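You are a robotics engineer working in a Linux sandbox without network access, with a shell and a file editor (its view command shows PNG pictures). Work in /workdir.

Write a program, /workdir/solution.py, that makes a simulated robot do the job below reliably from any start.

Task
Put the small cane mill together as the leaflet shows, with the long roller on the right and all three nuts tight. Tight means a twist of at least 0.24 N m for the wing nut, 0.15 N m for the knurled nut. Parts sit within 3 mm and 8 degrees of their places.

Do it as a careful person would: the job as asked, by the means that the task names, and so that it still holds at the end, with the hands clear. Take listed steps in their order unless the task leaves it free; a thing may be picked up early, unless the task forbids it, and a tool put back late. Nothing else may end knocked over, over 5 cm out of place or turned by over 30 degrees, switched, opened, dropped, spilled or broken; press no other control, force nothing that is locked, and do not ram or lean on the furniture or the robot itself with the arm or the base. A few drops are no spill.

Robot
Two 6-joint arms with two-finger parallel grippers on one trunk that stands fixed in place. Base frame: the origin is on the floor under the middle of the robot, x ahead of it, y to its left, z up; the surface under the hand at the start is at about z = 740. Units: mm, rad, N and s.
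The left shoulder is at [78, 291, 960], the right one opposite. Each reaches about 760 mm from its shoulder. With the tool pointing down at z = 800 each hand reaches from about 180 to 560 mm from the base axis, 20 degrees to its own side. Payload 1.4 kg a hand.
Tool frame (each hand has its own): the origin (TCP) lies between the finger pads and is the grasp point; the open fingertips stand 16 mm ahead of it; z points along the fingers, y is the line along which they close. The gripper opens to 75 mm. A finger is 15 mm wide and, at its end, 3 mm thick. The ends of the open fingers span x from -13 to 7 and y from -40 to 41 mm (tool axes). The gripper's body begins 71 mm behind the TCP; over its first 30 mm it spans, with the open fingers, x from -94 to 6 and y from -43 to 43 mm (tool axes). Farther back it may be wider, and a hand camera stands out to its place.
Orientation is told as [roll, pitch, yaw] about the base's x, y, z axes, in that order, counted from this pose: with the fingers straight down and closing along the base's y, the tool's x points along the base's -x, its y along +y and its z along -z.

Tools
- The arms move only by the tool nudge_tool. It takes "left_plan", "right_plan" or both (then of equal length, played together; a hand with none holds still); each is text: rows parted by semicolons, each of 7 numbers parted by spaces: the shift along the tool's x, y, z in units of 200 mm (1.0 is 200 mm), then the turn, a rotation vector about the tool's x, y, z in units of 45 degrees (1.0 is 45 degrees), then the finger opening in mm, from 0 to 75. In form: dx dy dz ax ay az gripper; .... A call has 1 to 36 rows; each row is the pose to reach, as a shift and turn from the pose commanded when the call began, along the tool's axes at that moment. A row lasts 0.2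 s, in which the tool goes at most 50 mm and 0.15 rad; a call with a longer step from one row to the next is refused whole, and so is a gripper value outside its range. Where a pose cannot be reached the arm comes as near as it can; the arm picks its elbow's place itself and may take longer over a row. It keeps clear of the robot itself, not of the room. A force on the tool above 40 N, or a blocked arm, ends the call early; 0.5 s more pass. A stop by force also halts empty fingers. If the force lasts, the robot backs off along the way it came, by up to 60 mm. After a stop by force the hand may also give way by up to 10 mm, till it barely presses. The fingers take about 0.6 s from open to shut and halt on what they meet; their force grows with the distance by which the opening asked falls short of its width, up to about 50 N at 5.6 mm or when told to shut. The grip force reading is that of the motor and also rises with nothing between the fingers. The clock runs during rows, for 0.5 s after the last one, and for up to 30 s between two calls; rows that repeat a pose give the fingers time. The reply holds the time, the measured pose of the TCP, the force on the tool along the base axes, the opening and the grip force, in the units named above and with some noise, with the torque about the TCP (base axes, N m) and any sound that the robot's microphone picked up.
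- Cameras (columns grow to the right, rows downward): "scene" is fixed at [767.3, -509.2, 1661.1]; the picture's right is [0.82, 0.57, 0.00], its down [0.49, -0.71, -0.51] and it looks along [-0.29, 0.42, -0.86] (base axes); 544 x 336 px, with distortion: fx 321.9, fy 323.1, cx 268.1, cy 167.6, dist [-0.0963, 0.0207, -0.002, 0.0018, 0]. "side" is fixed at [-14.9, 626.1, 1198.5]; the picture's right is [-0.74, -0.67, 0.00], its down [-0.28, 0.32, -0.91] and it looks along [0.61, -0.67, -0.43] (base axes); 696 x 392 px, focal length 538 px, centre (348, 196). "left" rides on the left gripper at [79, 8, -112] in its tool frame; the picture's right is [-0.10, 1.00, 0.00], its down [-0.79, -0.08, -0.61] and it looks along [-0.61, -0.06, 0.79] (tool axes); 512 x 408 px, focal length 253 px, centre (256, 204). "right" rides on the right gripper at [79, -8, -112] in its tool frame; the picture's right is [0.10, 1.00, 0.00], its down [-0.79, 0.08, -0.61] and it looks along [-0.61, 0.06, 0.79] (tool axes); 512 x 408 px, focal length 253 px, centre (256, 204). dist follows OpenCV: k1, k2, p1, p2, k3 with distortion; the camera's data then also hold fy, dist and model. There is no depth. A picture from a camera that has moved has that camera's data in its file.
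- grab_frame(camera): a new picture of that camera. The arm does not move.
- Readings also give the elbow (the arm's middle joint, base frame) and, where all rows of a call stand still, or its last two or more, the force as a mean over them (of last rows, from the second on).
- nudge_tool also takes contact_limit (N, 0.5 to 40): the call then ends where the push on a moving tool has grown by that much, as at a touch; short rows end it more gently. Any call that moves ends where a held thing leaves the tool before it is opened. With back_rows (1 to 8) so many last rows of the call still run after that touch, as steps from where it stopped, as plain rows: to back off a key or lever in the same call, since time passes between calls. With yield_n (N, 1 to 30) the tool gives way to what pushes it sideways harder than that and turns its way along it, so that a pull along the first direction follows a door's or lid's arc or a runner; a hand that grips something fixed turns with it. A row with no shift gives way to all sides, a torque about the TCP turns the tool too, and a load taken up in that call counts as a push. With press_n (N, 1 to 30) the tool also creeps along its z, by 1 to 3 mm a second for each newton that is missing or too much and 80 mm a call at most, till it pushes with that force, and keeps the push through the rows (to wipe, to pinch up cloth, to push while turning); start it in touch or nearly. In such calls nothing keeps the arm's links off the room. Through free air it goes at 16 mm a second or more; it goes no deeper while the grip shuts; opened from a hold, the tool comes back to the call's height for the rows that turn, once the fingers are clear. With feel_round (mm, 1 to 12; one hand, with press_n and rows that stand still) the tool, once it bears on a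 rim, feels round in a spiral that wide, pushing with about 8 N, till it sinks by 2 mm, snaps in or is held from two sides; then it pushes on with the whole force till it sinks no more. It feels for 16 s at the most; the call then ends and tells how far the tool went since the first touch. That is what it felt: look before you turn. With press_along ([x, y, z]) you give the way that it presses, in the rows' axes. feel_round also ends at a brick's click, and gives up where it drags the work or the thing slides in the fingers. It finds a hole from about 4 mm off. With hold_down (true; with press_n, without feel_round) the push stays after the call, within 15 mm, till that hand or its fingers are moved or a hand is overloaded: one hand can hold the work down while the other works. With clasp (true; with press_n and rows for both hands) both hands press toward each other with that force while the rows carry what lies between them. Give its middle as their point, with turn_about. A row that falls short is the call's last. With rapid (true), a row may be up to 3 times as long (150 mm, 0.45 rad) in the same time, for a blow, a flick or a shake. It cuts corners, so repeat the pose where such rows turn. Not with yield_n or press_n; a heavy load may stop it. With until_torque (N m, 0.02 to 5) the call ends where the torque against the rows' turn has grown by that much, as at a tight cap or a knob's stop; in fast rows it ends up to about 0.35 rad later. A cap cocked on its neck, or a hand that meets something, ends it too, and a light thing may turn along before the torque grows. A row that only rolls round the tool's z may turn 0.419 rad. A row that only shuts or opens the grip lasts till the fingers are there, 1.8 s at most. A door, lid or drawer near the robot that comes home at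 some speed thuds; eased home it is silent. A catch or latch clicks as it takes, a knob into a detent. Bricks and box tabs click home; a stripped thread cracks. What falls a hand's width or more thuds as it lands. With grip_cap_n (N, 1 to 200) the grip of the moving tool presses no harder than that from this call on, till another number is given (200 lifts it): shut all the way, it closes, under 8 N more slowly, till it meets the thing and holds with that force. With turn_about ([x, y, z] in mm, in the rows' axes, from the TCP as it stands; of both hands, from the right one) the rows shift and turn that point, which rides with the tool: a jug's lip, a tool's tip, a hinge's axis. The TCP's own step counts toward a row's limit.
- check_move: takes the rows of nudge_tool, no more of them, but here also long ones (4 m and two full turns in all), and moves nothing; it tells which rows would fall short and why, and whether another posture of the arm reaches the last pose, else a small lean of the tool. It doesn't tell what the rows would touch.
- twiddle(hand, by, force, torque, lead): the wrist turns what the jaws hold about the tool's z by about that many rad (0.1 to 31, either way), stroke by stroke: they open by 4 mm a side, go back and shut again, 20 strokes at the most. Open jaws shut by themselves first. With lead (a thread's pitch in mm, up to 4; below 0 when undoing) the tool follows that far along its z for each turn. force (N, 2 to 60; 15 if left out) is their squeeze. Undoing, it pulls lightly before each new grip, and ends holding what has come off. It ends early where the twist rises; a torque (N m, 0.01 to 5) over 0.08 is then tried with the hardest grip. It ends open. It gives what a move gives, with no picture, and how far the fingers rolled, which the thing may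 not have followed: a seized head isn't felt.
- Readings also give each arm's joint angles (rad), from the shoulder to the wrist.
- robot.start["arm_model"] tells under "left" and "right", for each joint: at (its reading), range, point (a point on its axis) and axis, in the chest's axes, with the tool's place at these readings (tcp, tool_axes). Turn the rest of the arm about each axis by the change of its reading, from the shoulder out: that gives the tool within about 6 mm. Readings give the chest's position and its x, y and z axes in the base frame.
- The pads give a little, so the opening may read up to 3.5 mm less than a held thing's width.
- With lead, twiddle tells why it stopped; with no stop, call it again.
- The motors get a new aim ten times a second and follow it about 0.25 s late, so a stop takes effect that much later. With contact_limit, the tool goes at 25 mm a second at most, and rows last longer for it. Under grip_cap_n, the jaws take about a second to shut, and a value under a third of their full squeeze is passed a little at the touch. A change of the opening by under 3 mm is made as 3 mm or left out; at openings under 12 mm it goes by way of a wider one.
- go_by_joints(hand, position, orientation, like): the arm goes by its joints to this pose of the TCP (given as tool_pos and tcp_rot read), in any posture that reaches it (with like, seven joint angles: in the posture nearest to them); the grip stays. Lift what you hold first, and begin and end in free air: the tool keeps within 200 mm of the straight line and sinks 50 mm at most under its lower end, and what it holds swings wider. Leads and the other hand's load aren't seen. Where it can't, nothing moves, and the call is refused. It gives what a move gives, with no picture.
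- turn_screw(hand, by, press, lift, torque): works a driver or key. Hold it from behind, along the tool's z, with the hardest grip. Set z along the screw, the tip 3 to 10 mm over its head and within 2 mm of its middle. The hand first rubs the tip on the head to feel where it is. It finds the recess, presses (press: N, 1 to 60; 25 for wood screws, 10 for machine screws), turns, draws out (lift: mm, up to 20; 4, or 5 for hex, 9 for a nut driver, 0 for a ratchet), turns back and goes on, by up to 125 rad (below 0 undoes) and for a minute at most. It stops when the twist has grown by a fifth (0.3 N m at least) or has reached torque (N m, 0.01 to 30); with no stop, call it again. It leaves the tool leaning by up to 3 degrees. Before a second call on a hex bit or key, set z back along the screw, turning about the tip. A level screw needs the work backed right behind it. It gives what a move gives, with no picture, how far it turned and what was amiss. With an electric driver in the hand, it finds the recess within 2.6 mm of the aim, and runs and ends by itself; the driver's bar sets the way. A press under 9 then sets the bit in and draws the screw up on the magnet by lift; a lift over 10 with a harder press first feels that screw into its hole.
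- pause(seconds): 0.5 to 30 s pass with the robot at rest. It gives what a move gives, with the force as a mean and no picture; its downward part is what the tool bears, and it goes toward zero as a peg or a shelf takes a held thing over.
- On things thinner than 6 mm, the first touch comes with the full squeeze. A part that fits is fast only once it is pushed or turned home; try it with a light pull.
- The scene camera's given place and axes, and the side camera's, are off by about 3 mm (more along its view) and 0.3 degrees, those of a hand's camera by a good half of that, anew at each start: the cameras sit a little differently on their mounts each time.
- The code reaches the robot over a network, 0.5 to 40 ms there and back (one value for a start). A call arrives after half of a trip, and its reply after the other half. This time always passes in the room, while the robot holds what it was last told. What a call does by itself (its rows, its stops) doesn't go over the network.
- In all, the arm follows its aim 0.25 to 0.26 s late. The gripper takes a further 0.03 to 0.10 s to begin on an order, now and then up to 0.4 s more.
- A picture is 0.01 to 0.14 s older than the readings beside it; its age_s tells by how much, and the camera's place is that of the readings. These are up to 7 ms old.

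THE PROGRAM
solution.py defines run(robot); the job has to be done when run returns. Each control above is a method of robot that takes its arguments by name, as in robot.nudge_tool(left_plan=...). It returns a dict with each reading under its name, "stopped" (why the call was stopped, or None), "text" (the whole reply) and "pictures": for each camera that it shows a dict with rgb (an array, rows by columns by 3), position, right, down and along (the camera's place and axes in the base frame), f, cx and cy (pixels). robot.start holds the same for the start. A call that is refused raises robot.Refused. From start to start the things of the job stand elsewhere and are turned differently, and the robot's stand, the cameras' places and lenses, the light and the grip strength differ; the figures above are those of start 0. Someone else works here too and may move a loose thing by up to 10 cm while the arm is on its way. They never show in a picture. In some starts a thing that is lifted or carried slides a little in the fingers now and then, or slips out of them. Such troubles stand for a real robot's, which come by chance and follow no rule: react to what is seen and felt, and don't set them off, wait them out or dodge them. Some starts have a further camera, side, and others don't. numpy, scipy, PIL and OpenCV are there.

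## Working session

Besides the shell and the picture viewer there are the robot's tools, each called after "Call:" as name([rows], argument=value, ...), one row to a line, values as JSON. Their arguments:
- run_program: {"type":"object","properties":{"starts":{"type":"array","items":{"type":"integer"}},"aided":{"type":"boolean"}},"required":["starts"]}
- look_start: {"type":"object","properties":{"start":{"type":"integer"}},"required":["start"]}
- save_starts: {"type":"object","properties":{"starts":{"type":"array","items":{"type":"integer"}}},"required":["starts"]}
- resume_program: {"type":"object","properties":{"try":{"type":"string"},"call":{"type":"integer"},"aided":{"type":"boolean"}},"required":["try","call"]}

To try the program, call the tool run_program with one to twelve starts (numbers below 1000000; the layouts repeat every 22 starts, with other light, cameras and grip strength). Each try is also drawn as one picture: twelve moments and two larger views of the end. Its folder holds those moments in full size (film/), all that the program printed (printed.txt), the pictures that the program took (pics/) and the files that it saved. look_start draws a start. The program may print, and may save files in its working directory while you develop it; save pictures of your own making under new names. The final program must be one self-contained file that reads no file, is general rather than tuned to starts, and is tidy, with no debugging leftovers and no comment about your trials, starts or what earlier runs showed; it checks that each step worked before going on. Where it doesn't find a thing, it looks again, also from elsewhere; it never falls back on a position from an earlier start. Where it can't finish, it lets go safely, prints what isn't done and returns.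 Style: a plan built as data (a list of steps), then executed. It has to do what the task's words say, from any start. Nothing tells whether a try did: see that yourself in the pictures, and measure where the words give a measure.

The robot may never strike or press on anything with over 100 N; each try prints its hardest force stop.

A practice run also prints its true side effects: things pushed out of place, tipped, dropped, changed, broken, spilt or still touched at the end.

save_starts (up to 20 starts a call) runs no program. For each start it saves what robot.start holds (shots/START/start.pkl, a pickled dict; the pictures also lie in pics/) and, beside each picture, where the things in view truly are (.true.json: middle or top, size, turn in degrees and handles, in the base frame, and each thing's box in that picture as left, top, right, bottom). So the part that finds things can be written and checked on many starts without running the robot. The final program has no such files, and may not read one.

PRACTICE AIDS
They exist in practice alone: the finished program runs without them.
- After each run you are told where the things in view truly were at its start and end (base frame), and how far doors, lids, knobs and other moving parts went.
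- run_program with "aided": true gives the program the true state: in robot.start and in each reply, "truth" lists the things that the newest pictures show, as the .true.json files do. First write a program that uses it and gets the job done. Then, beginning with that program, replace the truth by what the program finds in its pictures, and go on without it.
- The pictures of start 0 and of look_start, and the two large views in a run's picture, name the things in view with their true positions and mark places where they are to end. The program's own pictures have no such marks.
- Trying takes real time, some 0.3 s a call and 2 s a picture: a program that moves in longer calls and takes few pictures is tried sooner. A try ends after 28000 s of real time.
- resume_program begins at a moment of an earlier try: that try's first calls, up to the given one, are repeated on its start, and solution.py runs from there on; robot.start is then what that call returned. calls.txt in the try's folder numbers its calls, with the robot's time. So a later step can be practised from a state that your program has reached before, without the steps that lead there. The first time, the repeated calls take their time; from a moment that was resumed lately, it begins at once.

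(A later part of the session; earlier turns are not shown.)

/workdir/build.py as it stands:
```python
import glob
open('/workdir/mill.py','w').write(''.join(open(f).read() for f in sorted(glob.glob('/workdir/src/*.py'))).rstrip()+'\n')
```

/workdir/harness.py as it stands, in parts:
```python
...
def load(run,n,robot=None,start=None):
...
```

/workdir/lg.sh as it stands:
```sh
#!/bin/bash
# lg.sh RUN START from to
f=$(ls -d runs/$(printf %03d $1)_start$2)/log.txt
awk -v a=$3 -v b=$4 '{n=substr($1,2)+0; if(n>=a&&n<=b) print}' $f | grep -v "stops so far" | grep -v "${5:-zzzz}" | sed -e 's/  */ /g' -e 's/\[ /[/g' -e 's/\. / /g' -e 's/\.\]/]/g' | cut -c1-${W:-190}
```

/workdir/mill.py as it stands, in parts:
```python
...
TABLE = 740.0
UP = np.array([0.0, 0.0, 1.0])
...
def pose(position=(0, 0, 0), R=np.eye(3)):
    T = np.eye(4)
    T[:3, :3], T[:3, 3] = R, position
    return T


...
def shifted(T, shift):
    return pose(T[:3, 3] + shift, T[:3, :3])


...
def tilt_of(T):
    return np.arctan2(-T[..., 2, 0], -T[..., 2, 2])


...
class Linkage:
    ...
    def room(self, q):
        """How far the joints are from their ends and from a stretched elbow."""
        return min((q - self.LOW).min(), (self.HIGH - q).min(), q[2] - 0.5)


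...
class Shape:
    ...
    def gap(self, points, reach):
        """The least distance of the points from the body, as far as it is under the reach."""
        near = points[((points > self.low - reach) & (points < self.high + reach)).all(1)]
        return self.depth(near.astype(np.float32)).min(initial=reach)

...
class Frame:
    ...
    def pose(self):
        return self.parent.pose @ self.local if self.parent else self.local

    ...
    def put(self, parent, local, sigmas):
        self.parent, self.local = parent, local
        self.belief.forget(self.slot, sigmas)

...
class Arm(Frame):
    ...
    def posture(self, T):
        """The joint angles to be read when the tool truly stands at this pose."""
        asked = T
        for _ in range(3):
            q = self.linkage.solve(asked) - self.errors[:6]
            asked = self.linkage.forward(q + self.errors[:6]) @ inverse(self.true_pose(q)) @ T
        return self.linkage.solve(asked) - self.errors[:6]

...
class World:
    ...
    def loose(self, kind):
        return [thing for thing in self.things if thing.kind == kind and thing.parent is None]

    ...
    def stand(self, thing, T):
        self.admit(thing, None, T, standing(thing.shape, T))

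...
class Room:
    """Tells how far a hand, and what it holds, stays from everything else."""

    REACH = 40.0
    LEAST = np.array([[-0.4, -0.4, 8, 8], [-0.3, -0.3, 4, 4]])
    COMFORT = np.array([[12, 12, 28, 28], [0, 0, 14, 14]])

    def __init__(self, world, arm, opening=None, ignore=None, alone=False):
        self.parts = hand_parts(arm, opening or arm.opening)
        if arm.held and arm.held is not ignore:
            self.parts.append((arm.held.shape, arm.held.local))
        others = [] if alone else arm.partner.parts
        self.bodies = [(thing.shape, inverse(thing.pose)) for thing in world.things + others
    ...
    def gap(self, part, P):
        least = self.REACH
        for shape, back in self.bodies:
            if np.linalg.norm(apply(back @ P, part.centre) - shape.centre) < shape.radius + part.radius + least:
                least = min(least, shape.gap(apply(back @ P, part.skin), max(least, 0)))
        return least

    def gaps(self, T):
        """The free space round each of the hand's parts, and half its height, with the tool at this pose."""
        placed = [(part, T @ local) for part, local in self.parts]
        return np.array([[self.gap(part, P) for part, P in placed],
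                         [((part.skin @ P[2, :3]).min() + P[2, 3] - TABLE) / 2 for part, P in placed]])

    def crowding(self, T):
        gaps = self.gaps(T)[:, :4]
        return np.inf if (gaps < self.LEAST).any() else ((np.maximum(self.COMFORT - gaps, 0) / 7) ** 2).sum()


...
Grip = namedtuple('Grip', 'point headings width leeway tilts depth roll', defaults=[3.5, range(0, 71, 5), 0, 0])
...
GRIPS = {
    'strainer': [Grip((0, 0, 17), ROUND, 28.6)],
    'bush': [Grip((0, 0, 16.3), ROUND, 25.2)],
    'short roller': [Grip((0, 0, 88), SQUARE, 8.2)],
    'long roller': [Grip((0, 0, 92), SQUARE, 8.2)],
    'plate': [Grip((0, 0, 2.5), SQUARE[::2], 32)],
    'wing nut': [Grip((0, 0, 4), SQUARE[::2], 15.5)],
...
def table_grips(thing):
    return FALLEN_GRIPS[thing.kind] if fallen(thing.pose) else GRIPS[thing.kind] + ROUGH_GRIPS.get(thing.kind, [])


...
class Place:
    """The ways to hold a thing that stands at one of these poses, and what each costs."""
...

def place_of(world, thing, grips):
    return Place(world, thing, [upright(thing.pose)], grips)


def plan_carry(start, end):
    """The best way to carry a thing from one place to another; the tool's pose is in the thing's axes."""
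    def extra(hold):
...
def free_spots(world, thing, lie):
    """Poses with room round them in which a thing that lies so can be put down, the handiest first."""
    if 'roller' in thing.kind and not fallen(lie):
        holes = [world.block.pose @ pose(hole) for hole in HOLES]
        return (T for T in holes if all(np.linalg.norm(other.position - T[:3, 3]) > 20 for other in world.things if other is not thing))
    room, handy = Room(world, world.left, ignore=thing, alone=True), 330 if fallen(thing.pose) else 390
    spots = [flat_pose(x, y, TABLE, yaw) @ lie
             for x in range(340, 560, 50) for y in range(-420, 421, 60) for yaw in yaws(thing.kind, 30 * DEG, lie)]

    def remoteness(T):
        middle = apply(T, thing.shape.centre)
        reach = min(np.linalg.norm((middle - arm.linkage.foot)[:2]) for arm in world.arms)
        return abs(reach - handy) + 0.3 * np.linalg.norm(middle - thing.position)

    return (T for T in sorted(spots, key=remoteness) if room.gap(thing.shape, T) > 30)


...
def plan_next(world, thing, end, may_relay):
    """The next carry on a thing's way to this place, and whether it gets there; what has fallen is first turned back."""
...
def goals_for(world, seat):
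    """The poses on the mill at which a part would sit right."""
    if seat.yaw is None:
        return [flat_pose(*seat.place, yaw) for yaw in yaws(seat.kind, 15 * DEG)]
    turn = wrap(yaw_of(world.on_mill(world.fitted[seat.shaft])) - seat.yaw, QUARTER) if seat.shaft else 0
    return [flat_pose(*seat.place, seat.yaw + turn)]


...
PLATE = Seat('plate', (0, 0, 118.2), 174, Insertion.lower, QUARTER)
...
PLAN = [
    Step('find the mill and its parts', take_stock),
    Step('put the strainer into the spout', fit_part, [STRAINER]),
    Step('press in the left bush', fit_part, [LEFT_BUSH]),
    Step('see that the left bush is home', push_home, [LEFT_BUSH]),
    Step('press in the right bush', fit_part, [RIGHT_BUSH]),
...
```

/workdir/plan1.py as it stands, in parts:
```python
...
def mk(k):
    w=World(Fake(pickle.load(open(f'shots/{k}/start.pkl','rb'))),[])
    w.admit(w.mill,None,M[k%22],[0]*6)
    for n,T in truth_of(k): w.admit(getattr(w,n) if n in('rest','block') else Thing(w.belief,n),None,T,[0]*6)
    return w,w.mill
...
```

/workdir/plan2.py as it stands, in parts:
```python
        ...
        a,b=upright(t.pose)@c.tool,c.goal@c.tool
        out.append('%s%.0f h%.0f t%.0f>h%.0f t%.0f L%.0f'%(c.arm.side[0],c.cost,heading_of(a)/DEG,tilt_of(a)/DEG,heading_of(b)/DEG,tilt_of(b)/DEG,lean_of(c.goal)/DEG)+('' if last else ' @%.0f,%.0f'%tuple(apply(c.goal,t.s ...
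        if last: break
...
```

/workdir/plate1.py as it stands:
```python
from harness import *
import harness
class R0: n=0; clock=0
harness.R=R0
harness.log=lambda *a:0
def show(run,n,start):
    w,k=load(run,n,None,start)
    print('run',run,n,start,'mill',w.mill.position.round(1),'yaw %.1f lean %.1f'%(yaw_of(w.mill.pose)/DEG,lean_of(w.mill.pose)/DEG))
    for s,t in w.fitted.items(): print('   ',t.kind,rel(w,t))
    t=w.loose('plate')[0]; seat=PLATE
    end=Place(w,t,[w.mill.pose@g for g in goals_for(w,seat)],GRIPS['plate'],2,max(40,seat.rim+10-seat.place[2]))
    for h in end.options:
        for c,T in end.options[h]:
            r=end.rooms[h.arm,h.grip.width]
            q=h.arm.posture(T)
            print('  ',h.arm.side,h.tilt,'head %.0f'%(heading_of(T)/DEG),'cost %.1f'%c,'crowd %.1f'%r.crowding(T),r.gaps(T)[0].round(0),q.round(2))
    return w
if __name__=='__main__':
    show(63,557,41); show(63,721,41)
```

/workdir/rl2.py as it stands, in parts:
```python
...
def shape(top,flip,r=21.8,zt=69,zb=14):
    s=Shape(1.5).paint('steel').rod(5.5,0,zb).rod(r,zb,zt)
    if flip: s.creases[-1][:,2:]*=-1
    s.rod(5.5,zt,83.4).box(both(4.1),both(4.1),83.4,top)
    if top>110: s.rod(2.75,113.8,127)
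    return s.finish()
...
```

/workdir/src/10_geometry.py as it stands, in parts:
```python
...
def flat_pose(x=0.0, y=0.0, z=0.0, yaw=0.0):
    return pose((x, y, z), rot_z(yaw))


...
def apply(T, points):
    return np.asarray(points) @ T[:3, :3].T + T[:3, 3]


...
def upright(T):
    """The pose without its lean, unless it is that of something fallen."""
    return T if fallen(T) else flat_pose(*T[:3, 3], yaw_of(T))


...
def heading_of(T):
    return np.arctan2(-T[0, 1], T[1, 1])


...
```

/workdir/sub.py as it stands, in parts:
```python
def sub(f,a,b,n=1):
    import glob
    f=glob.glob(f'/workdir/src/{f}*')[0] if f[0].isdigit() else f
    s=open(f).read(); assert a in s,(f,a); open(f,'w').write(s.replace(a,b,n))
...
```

```bash
cd /workdir && cat > plate2.py <<'EOF'
from plate1 import *
w,k=load(63,721,None,41)
t=w.loose('plate')[0]
print(t.position, upright(t.pose)[:3,3])
for T in (upright(t.pose), flat_pose(390,-420,TABLE,-30*DEG), flat_pose(340,-60,TABLE,60*DEG), flat_pose(340,-51,739,59*DEG)):
    p=Place(w,t,[T],GRIPS['plate']); print(T[:3,3])
    for h in p.options:
        for c,G in p.options[h]:
            if h.tilt>=40 and h.arm.side=='right':
                r=p.rooms[h.arm,h.grip.width]
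                print('  ',h.arm.side,h.tilt,'head %.0f'%(heading_of(G)/DEG),'cost %.1f'%c,'crowd %.1f'%r.crowding(G),r.gaps(G).round(1).tolist(),h.arm.posture(G).round(2), apply(G, [(92, 0, -128), (-100, 0, -150)])[:,0].round())
EOF
python3 plate2.py; grep -n "def upright" -A12 src/10_geometry.py; grep -n "def tool_axes" -A8 src/10_geometry.py
```

```text
[ 386.7  -419.13  739.32] [ 386.7  -419.13  739.32]
[ 386.7  -419.13  739.32]
   right 40 head -30 cost 0.3 crowd inf [[40.0, 37.0, 40.0, 40.0], [-0.4, -0.4, 33.2, 19.8]] [-0.29  0.38  2.64 -0.58  1.75  0.2 ] [246. 362.]
   right 45 head -30 cost 0.5 crowd inf [[40.0, 37.0, 40.0, 40.0], [-0.6, -0.6, 30.4, 13.1]] [-0.27  0.42  2.72 -0.77  1.78  0.19] [243. 347.]
   right 50 head -30 cost 0.7 crowd inf [[40.0, 37.0, 40.0, 40.0], [-0.7, -0.7, 27.4, 6.3]] [-0.25  0.49  2.78 -0.99  1.8   0.19] [241. 333.]
   right 55 head -30 cost 1.1 crowd inf [[40.0, 37.0, 40.0, 40.0], [-0.8, -0.8, 24.2, -1.2]] [-0.23  0.59  2.83 -1.23  1.83  0.18] [240. 319.]
[ 390. -420.  740.]
   right 40 head -30 cost 0.3 crowd 0.0 [[40.0, 36.0, 40.0, 40.0], [-0.1, -0.1, 33.5, 20.1]] [-0.29  0.39  2.63 -0.57  1.75  0.2 ] [250. 365.]
   right 45 head -30 cost 0.5 crowd 0.0 [[40.0, 35.9, 40.0, 40.0], [-0.2, -0.2, 30.7, 13.4]] [-0.27  0.42  2.7  -0.76  1.78  0.19] [247. 351.]
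   right 50 head -30 cost 0.7 crowd inf [[40.0, 35.8, 40.0, 40.0], [-0.4, -0.4, 27.7, 6.6]] [-0.25  0.49  2.77 -0.97  1.81  0.19] [244. 337.]
   right 55 head -30 cost 1.0 crowd inf [[40.0, 35.6, 40.0, 40.0], [-0.5, -0.5, 24.5, -0.9]] [-0.23  0.58  2.82 -1.21  1.84  0.18] [243. 323.]
   right 60 head -30 cost 2.6 crowd inf [[40.0, 35.7, 40.0, 40.0], [-0.6, -0.6, 21.1, -8.8]] [-0.21  0.72  2.86 -1.46  1.87  0.17] [243. 310.]
[340. -60. 740.]
   right 40 head 60 cost 0.3 crowd 0.0 [[37.7, 40.0, 40.0, 40.0], [-0.1, -0.1, 33.5, 20.1]] [ 0.66  0.45  2.48 -0.46  1.34 -0.29] [259. 326.]
   right 45 head 60 cost 0.5 crowd 0.0 [[38.9, 40.0, 40.0, 40.0], [-0.2, -0.2, 30.7, 13.4]] [ 0.64  0.47  2.55 -0.63  1.31 -0.28] [257. 317.]
   right 50 head 60 cost 0.7 crowd inf [[39.3, 40.0, 40.0, 40.0], [-0.4, -0.4, 27.7, 6.6]] [ 0.62  0.52  2.62 -0.83  1.27 -0.27] [256. 309.]
   right 55 head 60 cost 1.0 crowd inf [[39.6, 40.0, 40.0, 40.0], [-0.5, -0.5, 24.5, -0.9]] [ 0.6   0.58  2.68 -1.03  1.23 -0.25] [255. 301.]
   right 60 head 60 cost 1.4 crowd inf [[40.0, 40.0, 40.0, 40.0], [-0.6, -0.6, 21.1, -8.8]] [ 0.57  0.68  2.72 -1.26  1.19 -0.23] [255. 294.]
[340. -51. 739.]
   right 40 head 59 cost 0.3 crowd inf [[39.8, 40.0, 40.0, 40.0], [-0.6, -0.6, 33.0, 19.6]] [ 0.69  0.47  2.46 -0.46  1.37 -0.25] [257. 325.]
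   right 45 head 59 cost 0.5 crowd inf [[39.9, 40.0, 40.0, 40.0], [-0.7, -0.7, 30.2, 12.9]] [ 0.67  0.49  2.53 -0.64  1.34 -0.24] [255. 317.]
   right 50 head 59 cost 0.7 crowd inf [[40.0, 40.0, 40.0, 40.0], [-0.9, -0.9, 27.2, 6.1]] [ 0.65  0.53  2.6  -0.83  1.3  -0.23] [253. 308.]
   right 55 head 59 cost 1.0 crowd inf [[40.0, 40.0, 40.0, 40.0], [-1.0, -1.0, 24.0, -1.4]] [ 0.63  0.6   2.66 -1.04  1.27 -0.22] [253. 300.]
   right 60 head 59 cost 1.3 crowd inf [[40.0, 40.0, 40.0, 40.0], [-1.1, -1.1, 20.6, -9.3]] [ 0.61  0.69  2.7  -1.26  1.24 -0.2 ] [253. 292.]
46:def upright(T):
47-    """The pose without its lean, unless it is that of something fallen."""
48-    return T if fallen(T) else flat_pose(*T[:3, 3], yaw_of(T))
49-
50-
51-def between(A, B, share):
52-    """The pose that lies this share of the way from A to B."""
53-    turn = rotvec(B[:3, :3] @ A[:3, :3].T)
54-    return pose(A[:3, 3] + share * (B[:3, 3] - A[:3, 3]), rot(share * turn) @ A[:3, :3])
55-
56-
57-def unit(v):
58-    return v / np.maximum(np.linalg.norm(v, axis=-1, keepdims=True), 1e-9)
91:def tool_axes(heading, tilt):
92-    """The tool pointing down, then tilted so that the fingers lead towards this heading."""
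93-    return rot_z(heading) @ rot([0, -tilt, 0]) @ FINGERS_DOWN
94-
95-
96-class Linkage:
97-    """Kinematics of one arm, in closed form."""
98-
99-    LOW = np.array([-2.583, -1.535, 0.035, -1.535, 0.035, -2.059])
```

```bash
cd /workdir && ./lg.sh 63 41 364 388 "xxxx" | cut -c1-170; cat > roll1.py <<'EOF'
from plate1 import *
w,k=load(63,372,None,41)
t=[x for x in w.lost+w.things if x.kind=='short roller'][0]
print(t in w.lost,t.pose.round(2))
if t in w.lost: w.stand(t,t.pose)
p=place_of(w,t,table_grips(t))
out=[]
for h in p.options:
    for c,G in p.options[h]:
        r=p.rooms[h.arm,h.grip.width]
        g=r.gaps(G)
        out.append((-(g[:,:4]-Room.LEAST).min(),h.arm.side,h.grip.width,h.tilt,'head %.0f tilt %.0f'%(heading_of(G)/DEG,tilt_of(G)/DEG),'cost %.1f'%c,'crowd %.1f'%r.crowding(G),g.round(1).tolist(),h.arm.posture(G).round(2)))
for o in sorted(out,key=lambda o:o[0])[:25]: print(*o[1:])
EOF
python3 roll1.py
```

```text
#364 582s look l bush OK 0.57/69 mill 0.55 [-0.4 24 40.6] lean 0.9 yaw 15 
#364 582s ===== 3 see that the left bush is home
#364 582s ===== 4 press in the right bush
#364 582s ===== 5 see that the right bush is home
#364 582s ===== 6 stand the short roller on the left
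#366 588s travel l [300 380 1020] miss [-0 -1 -0] cpu 0.6 sim 6
#368 594s travel r [596 -80 852] miss [-6 1 -3] cpu 1.1 sim 5
#369 594s look r short roller uns OK 0.51/179 mill 0.67 [71.7 -66.5 17.5] lean 86.3 yaw 85 
#369 594s TROUBLE no hand can carry the short roller on @ plan_next < fetch < fit_part
#372 614s travel r [300 -380 1020] miss [2 -0 2] cpu 0.7 sim 7
#372 614s ===== 6 stand the short roller on the left
#372 614s TROUBLE no hand reaches the short roller @ fetch < fit_part
#372 614s ===== 6 stand the short roller on the left
#375 619s shoot right fing 0.96 fing 0.94 mill 0.66 plat 0.80 rest 0.56 cran 0.14 gear 0.01 gear 0.15 long 0.62 bloc 0.74 bush 0.76 stra 0.73 bush 0.72
#375 619s found short roller [607 -78 761] yaw 90 lean 91 dir 89 off 260 
#375 619s still lost []
#378 628s shoot right fing 0.85 fing 0.93 mill 0.61 cran 0.38 gear 0.02 gear 0.17 long 0.74 bloc 0.81 bush 0.77 stra 0.79 wing 0.61 bush 0.81
#381 632s shoot right fing 0.87 fing 0.93 mill 0.59 plat 0.81 cran 0.30 gear 0.00 gear 0.17 long 0.42 bloc 0.75 bush 0.60 stra 0.71 bush 0.61
#384 636s shoot right fing 0.97 fing 0.65 mill 0.57 plat 0.73 rest 0.40 gear 0.00 long 0.60 bloc 0.71 bush 0.68 stra 0.58 wing 0.67 wing 0.56 bush 0.53
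#384 636s found short roller [609 -76 760] yaw 91 lean 88 dir 92 off 256 
#384 636s still lost []
#386 649s travel r [598 -75 851] miss [-4 -3 -7] cpu 1.0 sim 14
#387 649s look r short roller uns OK 0.61/179 mill 0.68 [72.1 -67 17.6] lean 88.7 yaw 101 
#387 649s TAKE short roller right cost 10.9 at [611 -120 758] head 2 tilt 30 goal [361 96 762] lean 89>90 tilt 20 width 55.3
True [[   0.13   -0.99   -0.06  610.57]
 [   0.07   -0.05    1.   -119.35]
 [  -0.99   -0.13    0.07  757.8 ]
 [   0.      0.      0.      1.  ]]
right 55.3 90 head 3 tilt 28 cost 1.8 crowd inf [[9.6, 8.9, 7.3, 26.5], [11.7, 14.2, 50.5, 48.0]] [0.41 1.14 0.89 0.64 1.69 0.35]
right 43.6 130 head 93 tilt 44 cost 5.0 crowd inf [[24.0, -7.1, 6.7, 26.4], [8.1, 3.9, 34.8, 20.1]] [ 0.27  1.29  0.71  0.81  0.88 -1.27]
right 55.3 90 head 3 tilt 33 cost 0.3 crowd inf [[2.7, 6.4, 1.1, 18.1], [11.3, 13.8, 48.2, 41.4]] [0.42 1.04 1.11 0.43 1.73 0.35]
right 43.6 135 head 93 tilt 49 cost 4.3 crowd inf [[23.1, -8.2, 6.4, 17.0], [8.2, 4.0, 32.1, 13.6]] [ 0.24  1.28  0.76  0.76  0.78 -1.28]
right 43.6 140 head 93 tilt 54 cost 4.0 crowd inf [[22.7, -9.1, 6.0, 7.9], [8.4, 4.2, 29.3, 6.8]] [ 0.22  1.28  0.79  0.71  0.69 -1.28]
right 55.3 90 head 3 tilt 38 cost 0.3 crowd inf [[-4.0, 4.0, -1.6, 16.6], [10.9, 13.3, 45.6, 34.7]] [0.43 0.97 1.29 0.24 1.76 0.35]
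right 55.3 90 head 3 tilt 43 cost 0.5 crowd inf [[-10.2, 1.8, -1.6, 9.0], [10.4, 12.9, 42.7, 27.8]] [0.44 0.93 1.43 0.06 1.8  0.35]
right 43.6 145 head 93 tilt 59 cost 4.0 crowd inf [[22.4, -10.3, 5.3, 6.6], [8.6, 4.3, 26.2, -0.4]] [ 0.2   1.3   0.81  0.67  0.6  -1.29]
left 55.3 90 head 3 tilt 63 cost 2.2 crowd inf [[-10.5, -4.5, -1.7, -1.5], [8.6, 11.0, 28.8, -3.1]] [0.77 1.26 0.98 0.   2.3  0.43]
right 55.3 90 head 3 tilt 63 cost 1.6 crowd inf [[-10.5, -4.5, -1.7, -1.5], [8.6, 11.0, 28.8, -3.1]] [ 0.5   0.91  1.81 -0.63  1.95  0.28]
left 55.3 90 head 3 tilt 58 cost 3.1 crowd inf [[-11.1, -4.6, -1.8, 1.3], [9.0, 11.5, 32.6, 5.1]] [0.76 1.3  0.84 0.21 2.25 0.48]
right 55.3 90 head 3 tilt 58 cost 1.3 crowd inf [[-11.1, -4.6, -1.8, 1.3], [9.0, 11.5, 32.6, 5.1]] [ 0.48  0.89  1.74 -0.46  1.91  0.3 ]
right 43.6 105 head 92 tilt 19 cost 3.8 crowd inf [[28.8, -11.4, 12.1, 3.5], [12.2, -0.1, 37.2, 45.0]] [ 0.43  1.08  1.11  0.47  1.43 -1.19]
right 55.3 90 head 3 tilt 48 cost 0.7 crowd inf [[-11.4, -0.2, -1.5, 8.9], [10.0, 12.4, 39.6, 20.7]] [ 0.46  0.9   1.55 -0.11  1.84  0.34]
right 43.6 100 head 92 tilt 14 cost 4.2 crowd inf [[28.7, -11.5, 15.9, 3.3], [12.2, -0.1, 38.3, 49.9]] [ 0.45  1.11  1.03  0.54  1.52 -1.17]
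right 43.6 95 head 92 tilt 9 cost 5.0 crowd inf [[28.3, -11.7, 14.7, 2.1], [12.3, 0.0, 39.2, 54.5]] [ 0.48  1.16  0.93  0.62  1.61 -1.14]
right 55.3 90 head 3 tilt 53 cost 1.0 crowd inf [[-11.9, -1.4, -1.5, 5.4], [9.5, 12.0, 36.3, 13.4]] [ 0.47  0.89  1.65 -0.29  1.88  0.32]
right 43.6 90 head 92 tilt 4 cost 6.6 crowd inf [[28.1, -12.0, 6.7, 1.5], [12.5, 0.2, 39.6, 58.7]] [ 0.51  1.23  0.81  0.72  1.7  -1.12]
right 43.6 150 head 93 tilt 64 cost 4.1 crowd inf [[21.5, -10.8, 4.6, 6.0], [8.8, 4.6, 23.0, -7.8]] [ 0.18  1.31  0.82  0.62  0.51 -1.28]
right 43.6 110 head 92 tilt 24 cost 3.7 crowd inf [[29.1, -12.4, 3.7, 3.7], [12.1, -0.2, 35.8, 39.8]] [ 0.4   1.05  1.17  0.4   1.33 -1.21]
right 43.6 115 head 92 tilt 29 cost 3.7 crowd inf [[29.1, -12.9, -4.4, 3.4], [12.1, -0.2, 34.1, 34.3]] [ 0.37  1.03  1.22  0.35  1.24 -1.22]
left 43.6 -45 head -88 tilt 41 cost 6.9 crowd inf [[-15.0, 22.0, -2.4, 6.4], [-0.1, 12.2, 28.9, 19.6]] [ 0.55  1.31  0.76  0.38  1.16 -0.99]
left 55.3 90 head 3 tilt 68 cost 2.2 crowd inf [[-10.0, -6.5, -1.6, -2.2], [8.1, 10.6, 24.7, -11.2]] [ 0.79  1.25  1.09 -0.2   2.34  0.36]
right 55.3 90 head 3 tilt 68 cost 2.1 crowd inf [[-10.0, -6.5, -1.6, -2.2], [8.1, 10.6, 24.7, -11.2]] [ 0.51  0.94  1.86 -0.81  1.98  0.25]
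left 43.6 -40 head -88 tilt 46 cost 5.8 crowd inf [[-15.6, 22.1, -2.3, 6.8], [0.0, 12.3, 26.6, 13.6]] [ 0.52  1.28  0.86  0.27  1.07 -0.98]
```

```bash
cd /workdir && cat sub.py && python3 - <<'EOF'
from sub import *
sub('75',"""def place_of(world, thing, grips):
    return Place(world, thing, [upright(thing.pose)], grips)
""","""def place_of(world, thing, grips):
    \"\"\"A thing may seem to be sunk into the table, which must not keep the fingers from it.\"\"\"
    T = upright(thing.pose)
    sunk = max(0, TABLE - apply(T, thing.shape.skin)[:, 2].min())
    return Place(world, thing, [shifted(T, sunk * UP)], grips)
""")
sub('75',"'plate': [Grip((0, 0, 2.5),","'plate': [Grip((0, 0, 3),")
sub('75',"""    return (T for T in sorted(spots, key=remoteness) if room.gap(thing.shape, T) > 30)
""","""    spots = sorted((T for T in spots if np.linalg.norm(T[:3, 3] - thing.position) > 25), key=remoteness)
    return (T for T in spots if room.gap(thing.shape, T) > 30)
""")
sub('70',"LEAST = np.array([[-0.4, -0.4, 8, 8], [-0.3, -0.3, 4, 4]])","LEAST = np.array([[-0.4, -0.4, 5, 5], [-0.3, -0.3, 4, 4]])")
EOF
python3 build.py
cat > plate3.py <<'EOF'
from plan1 import *
rg=np.random.default_rng(0)
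for k in [int(a) for a in sys.argv[1:]] or range(22):
  line=[]; t0=time.time()
  for rep in range(2):
    w,m=mk(k); d=np.r_[rg.normal(size=2)*4,rg.normal()*1]
    for t in w.things: t.local=shifted(t.local,d)
    for st in PLAN:
        if st.action is not fit_part: continue
        seat=st.details[0]
        if seat is PLATE: break
        t=w.loose(seat.kind)[0]; t.put(m,goals_for(w,seat)[0],[0]*6); t.seat=seat
    t=w.loose('plate')[0]; out=[]
    for n in range(5):
        end=Place(w,t,[m.pose@g for g in goals_for(w,seat)],GRIPS['plate'],2,max(40,seat.rim+10-seat.place[2]))
        try: c,last=plan_next(w,t,end,True)
        except Trouble as e: out.append('XXXX'); break
        out.append('%s%.1f t%.0f'%(c.arm.side[0],c.cost,c.tilt)+('' if last else ' @%.0f,%.0f'%tuple(c.goal[:2,3])))
        if last: break
        t.put(None,shifted(c.goal,rg.normal(size=3)*[5,5,1]),[0]*6)
    line.append(' > '.join(out))
  print(k,'%.0fs'%(time.time()-t0),' | '.join(line),flush=True)
EOF
python3 plate3.py
```

```text
def sub(f,a,b,n=1):
    import glob
    f=glob.glob(f'/workdir/src/{f}*')[0] if f[0].isdigit() else f
    s=open(f).read(); assert a in s,(f,a); open(f,'w').write(s.replace(a,b,n))
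def span(f,a,b,new):
    import glob
    f=glob.glob(f'/workdir/src/{f}*')[0] if f[0].isdigit() else f
    s=open(f).read(); i=s.index(a); j=s.index(b,i+1) if b else len(s); open(f,'w').write(s[:i]+new+s[j:])
0 0s l6.9 t55 | l7.0 t55
1 0s r6.6 t50 | r4.4 t50
2 0s r6.1 t50 | r6.9 t50
3 0s r6.8 t45 | r7.6 t45
4 0s r5.6 t50 | r4.3 t50
5 0s r5.2 t50 | r6.5 t55
6 0s l0.1 t20 @390,120 > r4.8 t45 | l0.1 t20 @340,60 > r6.6 t50
7 1s l0.1 t20 @390,240 > r8.0 t50 | r7.3 t45
8 0s r5.2 t50 | r4.6 t50
9 1s l7.7 t55 | l9.5 t55
10 0s r3.6 t50 | r5.2 t50
11 1s l9.8 t55 | l10.7 t55
12 0s r7.0 t45 | r6.7 t45
13 0s r5.9 t50 | r4.8 t50
14 0s l0.1 t20 @440,180 > r3.4 t45 | l0.1 t20 @440,180 > r3.1 t45
15 1s l9.0 t55 | l7.8 t55
16 1s r7.8 t55 | r8.1 t55
17 2s l8.1 t55 | l8.3 t55
18 0s r4.7 t50 | r4.7 t50
19 0s l0.1 t20 @340,-0 > r2.1 t40 | l0.1 t20 @340,60 > r2.1 t40
20 0s l6.5 t55 | l6.9 t55
21 2s l9.1 t55 | l8.7 t55
```

```bash
cd /workdir && cat ov.py | head -40; ./lg.sh 63 41 1753 1801 "xxxx" | cut -c1-170 | head -70; grep -n "def plate" -A16 src/20_shapes.py | head -40; grep -n "def roller" -A22 src/20_shapes.py
```

```text
# python3 ov.py RUN n1 n2 ... [-s scale] [-b halfbox] : overlays round the focus thing
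from dev import *
import glob,json,argparse
ap=argparse.ArgumentParser(); ap.add_argument('run'); ap.add_argument('start'); ap.add_argument('ns',nargs='*',type=int); ap.add_argument('-s',type=float,default=3); ap.add_argument('-b',type=int,default=60); ap.add_argument('-c',type=int,default=3); ap.add_argument('-r',action='store_true'); A=ap.parse_args()
d=f'runs/{int(A.run):03d}_start{A.start}'; L={}
with open(d+'/looks.pkl','rb') as f:
    while True:
        try: e=pickle.load(f); L[e['n']]=e
        except EOFError: break
if not A.ns: print(' '.join('%d%s'%(n,e['side'][0]) for n,e in L.items())); sys.exit()
class C: pass
ims=[];labs=[]
for n in A.ns:
    n=min(L,key=lambda m:abs(m-n)); e=L[n]; c=C(); c.pose=e['cam']
    p=Picture(dict(rgb=cv2.imdecode(e['png'],1)[:,:,::-1],**e['lens']),c); s=A.s
    im=cv2.resize((255*(p.rgb[:,:,::-1]/255.)**.6).astype(np.uint8),None,fx=s,fy=s,interpolation=cv2.INTER_CUBIC)
    for i,(k,T) in enumerate([] if A.r else e['things']+e['hands'][:2]+e['hands'][3:6]):
        if k in('palm','camera'): continue
        f=Fitter(p,SHAPES[k],[(SHAPES[a],b) for a,b in e['things']+e['hands'] if b is not T]); f.MOST=700 if k=='mill' else 260
        for x in (p.project(apply(T,f.visible(T)[0]))[0]+.5)*s-.5: cv2.circle(im,(int(x[0]*16),int(x[1]*16)),int(min(14,6*s)),(255,0,255),-1,cv2.LINE_AA,4)
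    if e['focus'] and A.b:
        k,T=e['focus'][0]; u=p.project(apply(T,SHAPES[k].centre))[0]; u=np.clip(u,A.b,p.size-A.b); im=im[int((u[1]-A.b)*s):int((u[1]+A.b)*s),int((u[0]-A.b)*s):int((u[0]+A.b)*s)]
    ims.append(np.ascontiguousarray(im[::-1,::-1])); labs.append('%d%s %s'%(n,e['side'][0],[x and round(float(x),2) for x in e['shares']]))
mont(ims,'v/a.png',min(A.c,len(ims)),labels=labs)
#1753 2668s look r plate uns OK 0.92/246 mill 0.00 [-157.3 -360.9 -0.7] lean 0.5 yaw -31 
#1753 2668s TAKE plate right cost 10.5 at [387 -420 740] head -30 tilt 45 goal [538 -56 859] lean 1>0 tilt 45 width 32
#1755 2672s travel r [378 -414 778] miss [-4 2 -2] cpu 1.2 sim 3
#1756 2672s look r plate OK 0.89/260 mill 0.00 [-157.3 -360.8 -0.7] lean 0.6 yaw -31 
#1757 2673s glide r moved [0.7 -0.4 -8.1] F [-0.9 -1.7 -2.1] open 53.6
#1758 2676s ease r miss [0.2 -0.8 1.9] [-0 -0.2 -0.4] trail [-5 7 1 -16 -3 -10] w 0.0 q3 2.72
#1759 2676s look r plate OK 0.81/260 mill 0.00 [-156.8 -360.7 -0.8] lean 0.4 yaw -31 
#1760 2679s ease r miss [1.7 0.4 1.2] [-0.2 -0.3 0.1] trail [-7 8 2 -15 -4 -10] w 0.0 q3 2.72
#1761 2679s look r plate OK 0.81/260 mill 0.00 [-156.7 -360.7 -0.9] lean 0.3 yaw -31 
#1762 2682s ease r miss [0.4 -0.5 1.4] [-0.1 -0.1 -0.1] trail [-7 10 2 -17 -4 -10] w 0.0 q3 2.72
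#1763 2682s look r plate OK 0.82/260 mill 0.00 [-156.6 -360.7 -0.9] lean 0.3 yaw -31 
#1764 2684s set_grip r 0.0 moved [0 0 0.1] F [0.2 -0.5 0 ] open 31.5
#1765 2684s look r plate OK 0.78/260 mill 0.00 [-156.5 -360.7 -0.9] lean 0.3 yaw -31 
#1766 2687s glide r moved [-0.7 0.2 35.5] F [0.3 -0.6 -4 ] open 31.5
#1766 2687s lift r 35.0 moved [-0.7 0.2 35.5] F [0.3 -0.6 -4 ] open 31.5
#1767 2687s look r plate uns OK 0.78/260 mill 0.00 [-157 -360.7 35.1] lean 0.6 yaw -31 
#1770 2697s travel r [529 -70 957] miss [0 -2 -0] cpu 1.2 sim 10
#1771 2697s look r plate uns OK 0.77/260 mill 0.75 [-10.4 -9.3 200.3] lean 0.7 yaw 89 
#1772 2700s ease r miss [3.3 0.5 -2.7] [0.2 -0.5 0.1] trail [-6 5 4 -11 -4 -8] w 3.9 q3 0.74
#1773 2700s key left hand would fall short row 15, 16, 17 (row 15: the arm would meet the other arm; short by 19.0 mm and 0.0 rad; no clear posture reaches the last pose 
#1773 2700s key right hand would fall short row 17 (row 17: the arm would meet the other arm; short by 22.0 mm and 0.052 rad; another posture of the arm reaches the last 
#1774 2700s key left hand would fall short row 27, 28, 29, 30 (row 27: the arm would meet the other arm; short by 12.0 mm and 0.0 rad; no clear posture reaches the last p
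#1774 2700s key right hand would fall short row 30 (row 30: the arm would meet the other arm; short by 21.0 mm and 0.052 rad; another posture of the arm reaches the last 
#1775 2700s key left hand would fall short row 17, 18, 19 (row 17: the arm would meet the other arm; short by 18.0 mm and 0.0 rad; no clear posture reaches the last pose 
#1775 2700s key right hand would fall short row 19 (row 19: the arm would meet the other arm; short by 21.0 mm and 0.052 rad; another posture of the arm reaches the last 
#1776 2700s key left hand would fall short row 24, 25, 26 (row 24: the arm would meet the other arm; short by 17.0 mm and 0.0 rad; no clear posture reaches the last pose 
#1776 2700s key right hand would fall short row 26 (row 26: the arm would meet the other arm; short by 21.0 mm and 0.052 rad; another posture of the arm reaches the last 
#1777 2700s key left hand would fall short row 24, 25, 26 (row 24: the arm would meet the other arm; short by 17.0 mm and 0.0 rad; no clear posture reaches the last pose 
#1777 2700s key right hand would fall short row 26 (row 26: the arm would meet the other arm; short by 21.0 mm and 0.052 rad; another posture of the arm reaches the last 
#1778 2700s key left hand would fall short row 28, 29, 30 (row 28: the arm would meet the other arm; short by 15.0 mm and 0.0 rad; no clear posture reaches the last pose 
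#1778 2700s key right hand would fall short row 30 (row 30: the arm would meet the other arm; short by 21.0 mm and 0.052 rad; another posture of the arm reaches the last 
#1779 2700s key left hand would fall short row 15, 16, 17 (row 15: the arm would meet the other arm; short by 8.0 mm and 0.0 rad; no clear posture reaches the last pose f
#1779 2700s key right hand would fall short row 17 (row 17: the arm would meet the other arm; short by 22.0 mm and 0.052 rad; another posture of the arm reaches the last 
#1780 2700s key left hand would fall short row 16, 17 (row 16: the arm would meet the other arm; short by 27.0 mm and 0.0 rad; no clear posture reaches the last pose from
#1780 2700s key right hand would fall short row 17 (row 17: the arm would meet the other arm; short by 22.0 mm and 0.052 rad; another posture of the arm reaches the last 
#1783 2707s look r plate OK 0.77/260 mill 0.68 [2.5 1 181.5] lean 0.7 yaw 90 
#1784 2707s look l plate OK 0.88/260 mill 0.67 [2.6 2.2 181.4] lean 0.5 yaw 90 
#1785 2711s ease r miss [0.4 0.2 -1.5] [-0.1 -0.2 -0 ] trail [-6 5 1 -8 -5 -8] w 3.8 q3 0.78
#1785 2711s miss 0.61
#1786 2711s look r plate OK 0.77/260 mill 0.64 [0.4 0.6 176.1] lean 0.2 yaw 90 
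#1787 2711s look l plate OK 0.85/260 mill 0.67 [0.7 0.3 176.5] lean 0.1 yaw 90 
#1787 2711s miss 0.54
#1788 2713s dip r 8.5 moved [0.1 -0.6 -5.4] F [-10.6 -1.9 -4.5] open 31.5
#1789 2714s drag r moved [-2.1 0.1 -14.1] turn 0 F [12.6 2.5 -3.6] M [-0.01 0.14 -0.02] open 31.5
#1790 2716s drag r moved [0.2 -0.5 -8.9] turn -0 F [10.6 2.4 -2.3] M [-0.01 0.1 0 ] open 31.5
#1791 2717s drag r moved [0.9 0.5 -10.3] turn -0 F [7.7 1.7 0.5] M [-0.03 0.16 0.04] open 31.5
#1792 2719s drag r moved [-0.5 0.1 -10.3] turn 0 F [-0.6 -0.3 -0.7] M [-0.07 0.12 0 ] open 31.5
#1793 2721s drag r moved [0.5 0.2 -7.9] turn -0 F [0.2 0.2 0.3] M [-0.03 0.1 0.01] open 31.5
#1795 2723s press r 5.0 moved [-0.5 1.1 -0.3] F [-11.1 -2.2 -6.7] open 31.5
#1796 2723s look r plate uns OK 0.72/185 mill 0.68 [0.8 -0.8 119.6] lean 0.4 yaw 90 
#1797 2723s look l plate OK 0.77/260 mill 0.69 [0.7 0 119.3] lean 0.3 yaw 90 
#1799 2728s glide r moved [1.6 0.3 23.3] F [-3 -0.9 -2 ] open 49.4
#1799 2728s lift r 25.9 moved [1.6 0.3 23.3] F [-3 -0.9 -2 ] open 49.4
#1800 2728s look r plate OK 0.73/180 mill 0.66 [0.3 -0.4 118.2] lean 0.8 yaw 90 
#1801 2728s look l plate OK 0.77/260 mill 0.66 [0.5 -0.5 118.5] lean 0.1 yaw 90 
216:def plate_shape():
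217-    s = Shape(1.5).paint('green').box(both(100), both(16), 0, 10)
218-    for k in both(1):
219-        s.hole(6.3, 10, (24 * k, 0)).hole(4.45, 10, (85.1 * k, 0))
220-    return s
221-
222-
223-def gear_shape():
224-    s = Shape().paint('red').rod(19.65, 0, 8.2).box(both(8.5), both(8.5), 8.2, 18.1).square_hole(4.8, 18.1)
225-    for k in range(12):
226-        s.prism([(18.65, -3.2), (27.1, -0.8), (27.1, 0.8), (18.65, 3.2)], 0, 8.2, flat_pose(yaw=k * np.pi / 6))
227-    return s
228-
229-
230-def crank_shape():
231-    s = Shape(1.5).paint('black').box(both(10), both(10), 0, 13.2).square_hole(5.4, 13.2)
232-    s.box((10, 111.2), both(5.5), 0, 9.3)
211:def roller_shape(square_top):
212-    s = Shape(1.5).paint('steel').rod(5.5, 0, 14).rod(21.8, 14, 69.3).rounded().rod(5.5, 69.3, 83.4)
213-    return s.box(both(4.1), both(4.1), 83.4, square_top)
214-
215-
216-def plate_shape():
217-    s = Shape(1.5).paint('green').box(both(100), both(16), 0, 10)
218-    for k in both(1):
219-        s.hole(6.3, 10, (24 * k, 0)).hole(4.45, 10, (85.1 * k, 0))
220-    return s
221-
222-
223-def gear_shape():
224-    s = Shape().paint('red').rod(19.65, 0, 8.2).box(both(8.5), both(8.5), 8.2, 18.1).square_hole(4.8, 18.1)
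225-    for k in range(12):
226-        s.prism([(18.65, -3.2), (27.1, -0.8), (27.1, 0.8), (18.65, 3.2)], 0, 8.2, flat_pose(yaw=k * np.pi / 6))
227-    return s
228-
229-
230-def crank_shape():
231-    s = Shape(1.5).paint('black').box(both(10), both(10), 0, 13.2).square_hole(5.4, 13.2)
232-    s.box((10, 111.2), both(5.5), 0, 9.3)
233-    return s.paint('wood').lathe([(9.3, 6.6), (22, 11.2), (47, 11.2), (59, 8)], (102.1, 0))
```

```bash
cd /workdir && python3 ov.py 63 41 1506 1507 1554 1555 -s 3 -b 200 -c 2
```

```text
(no output)
```

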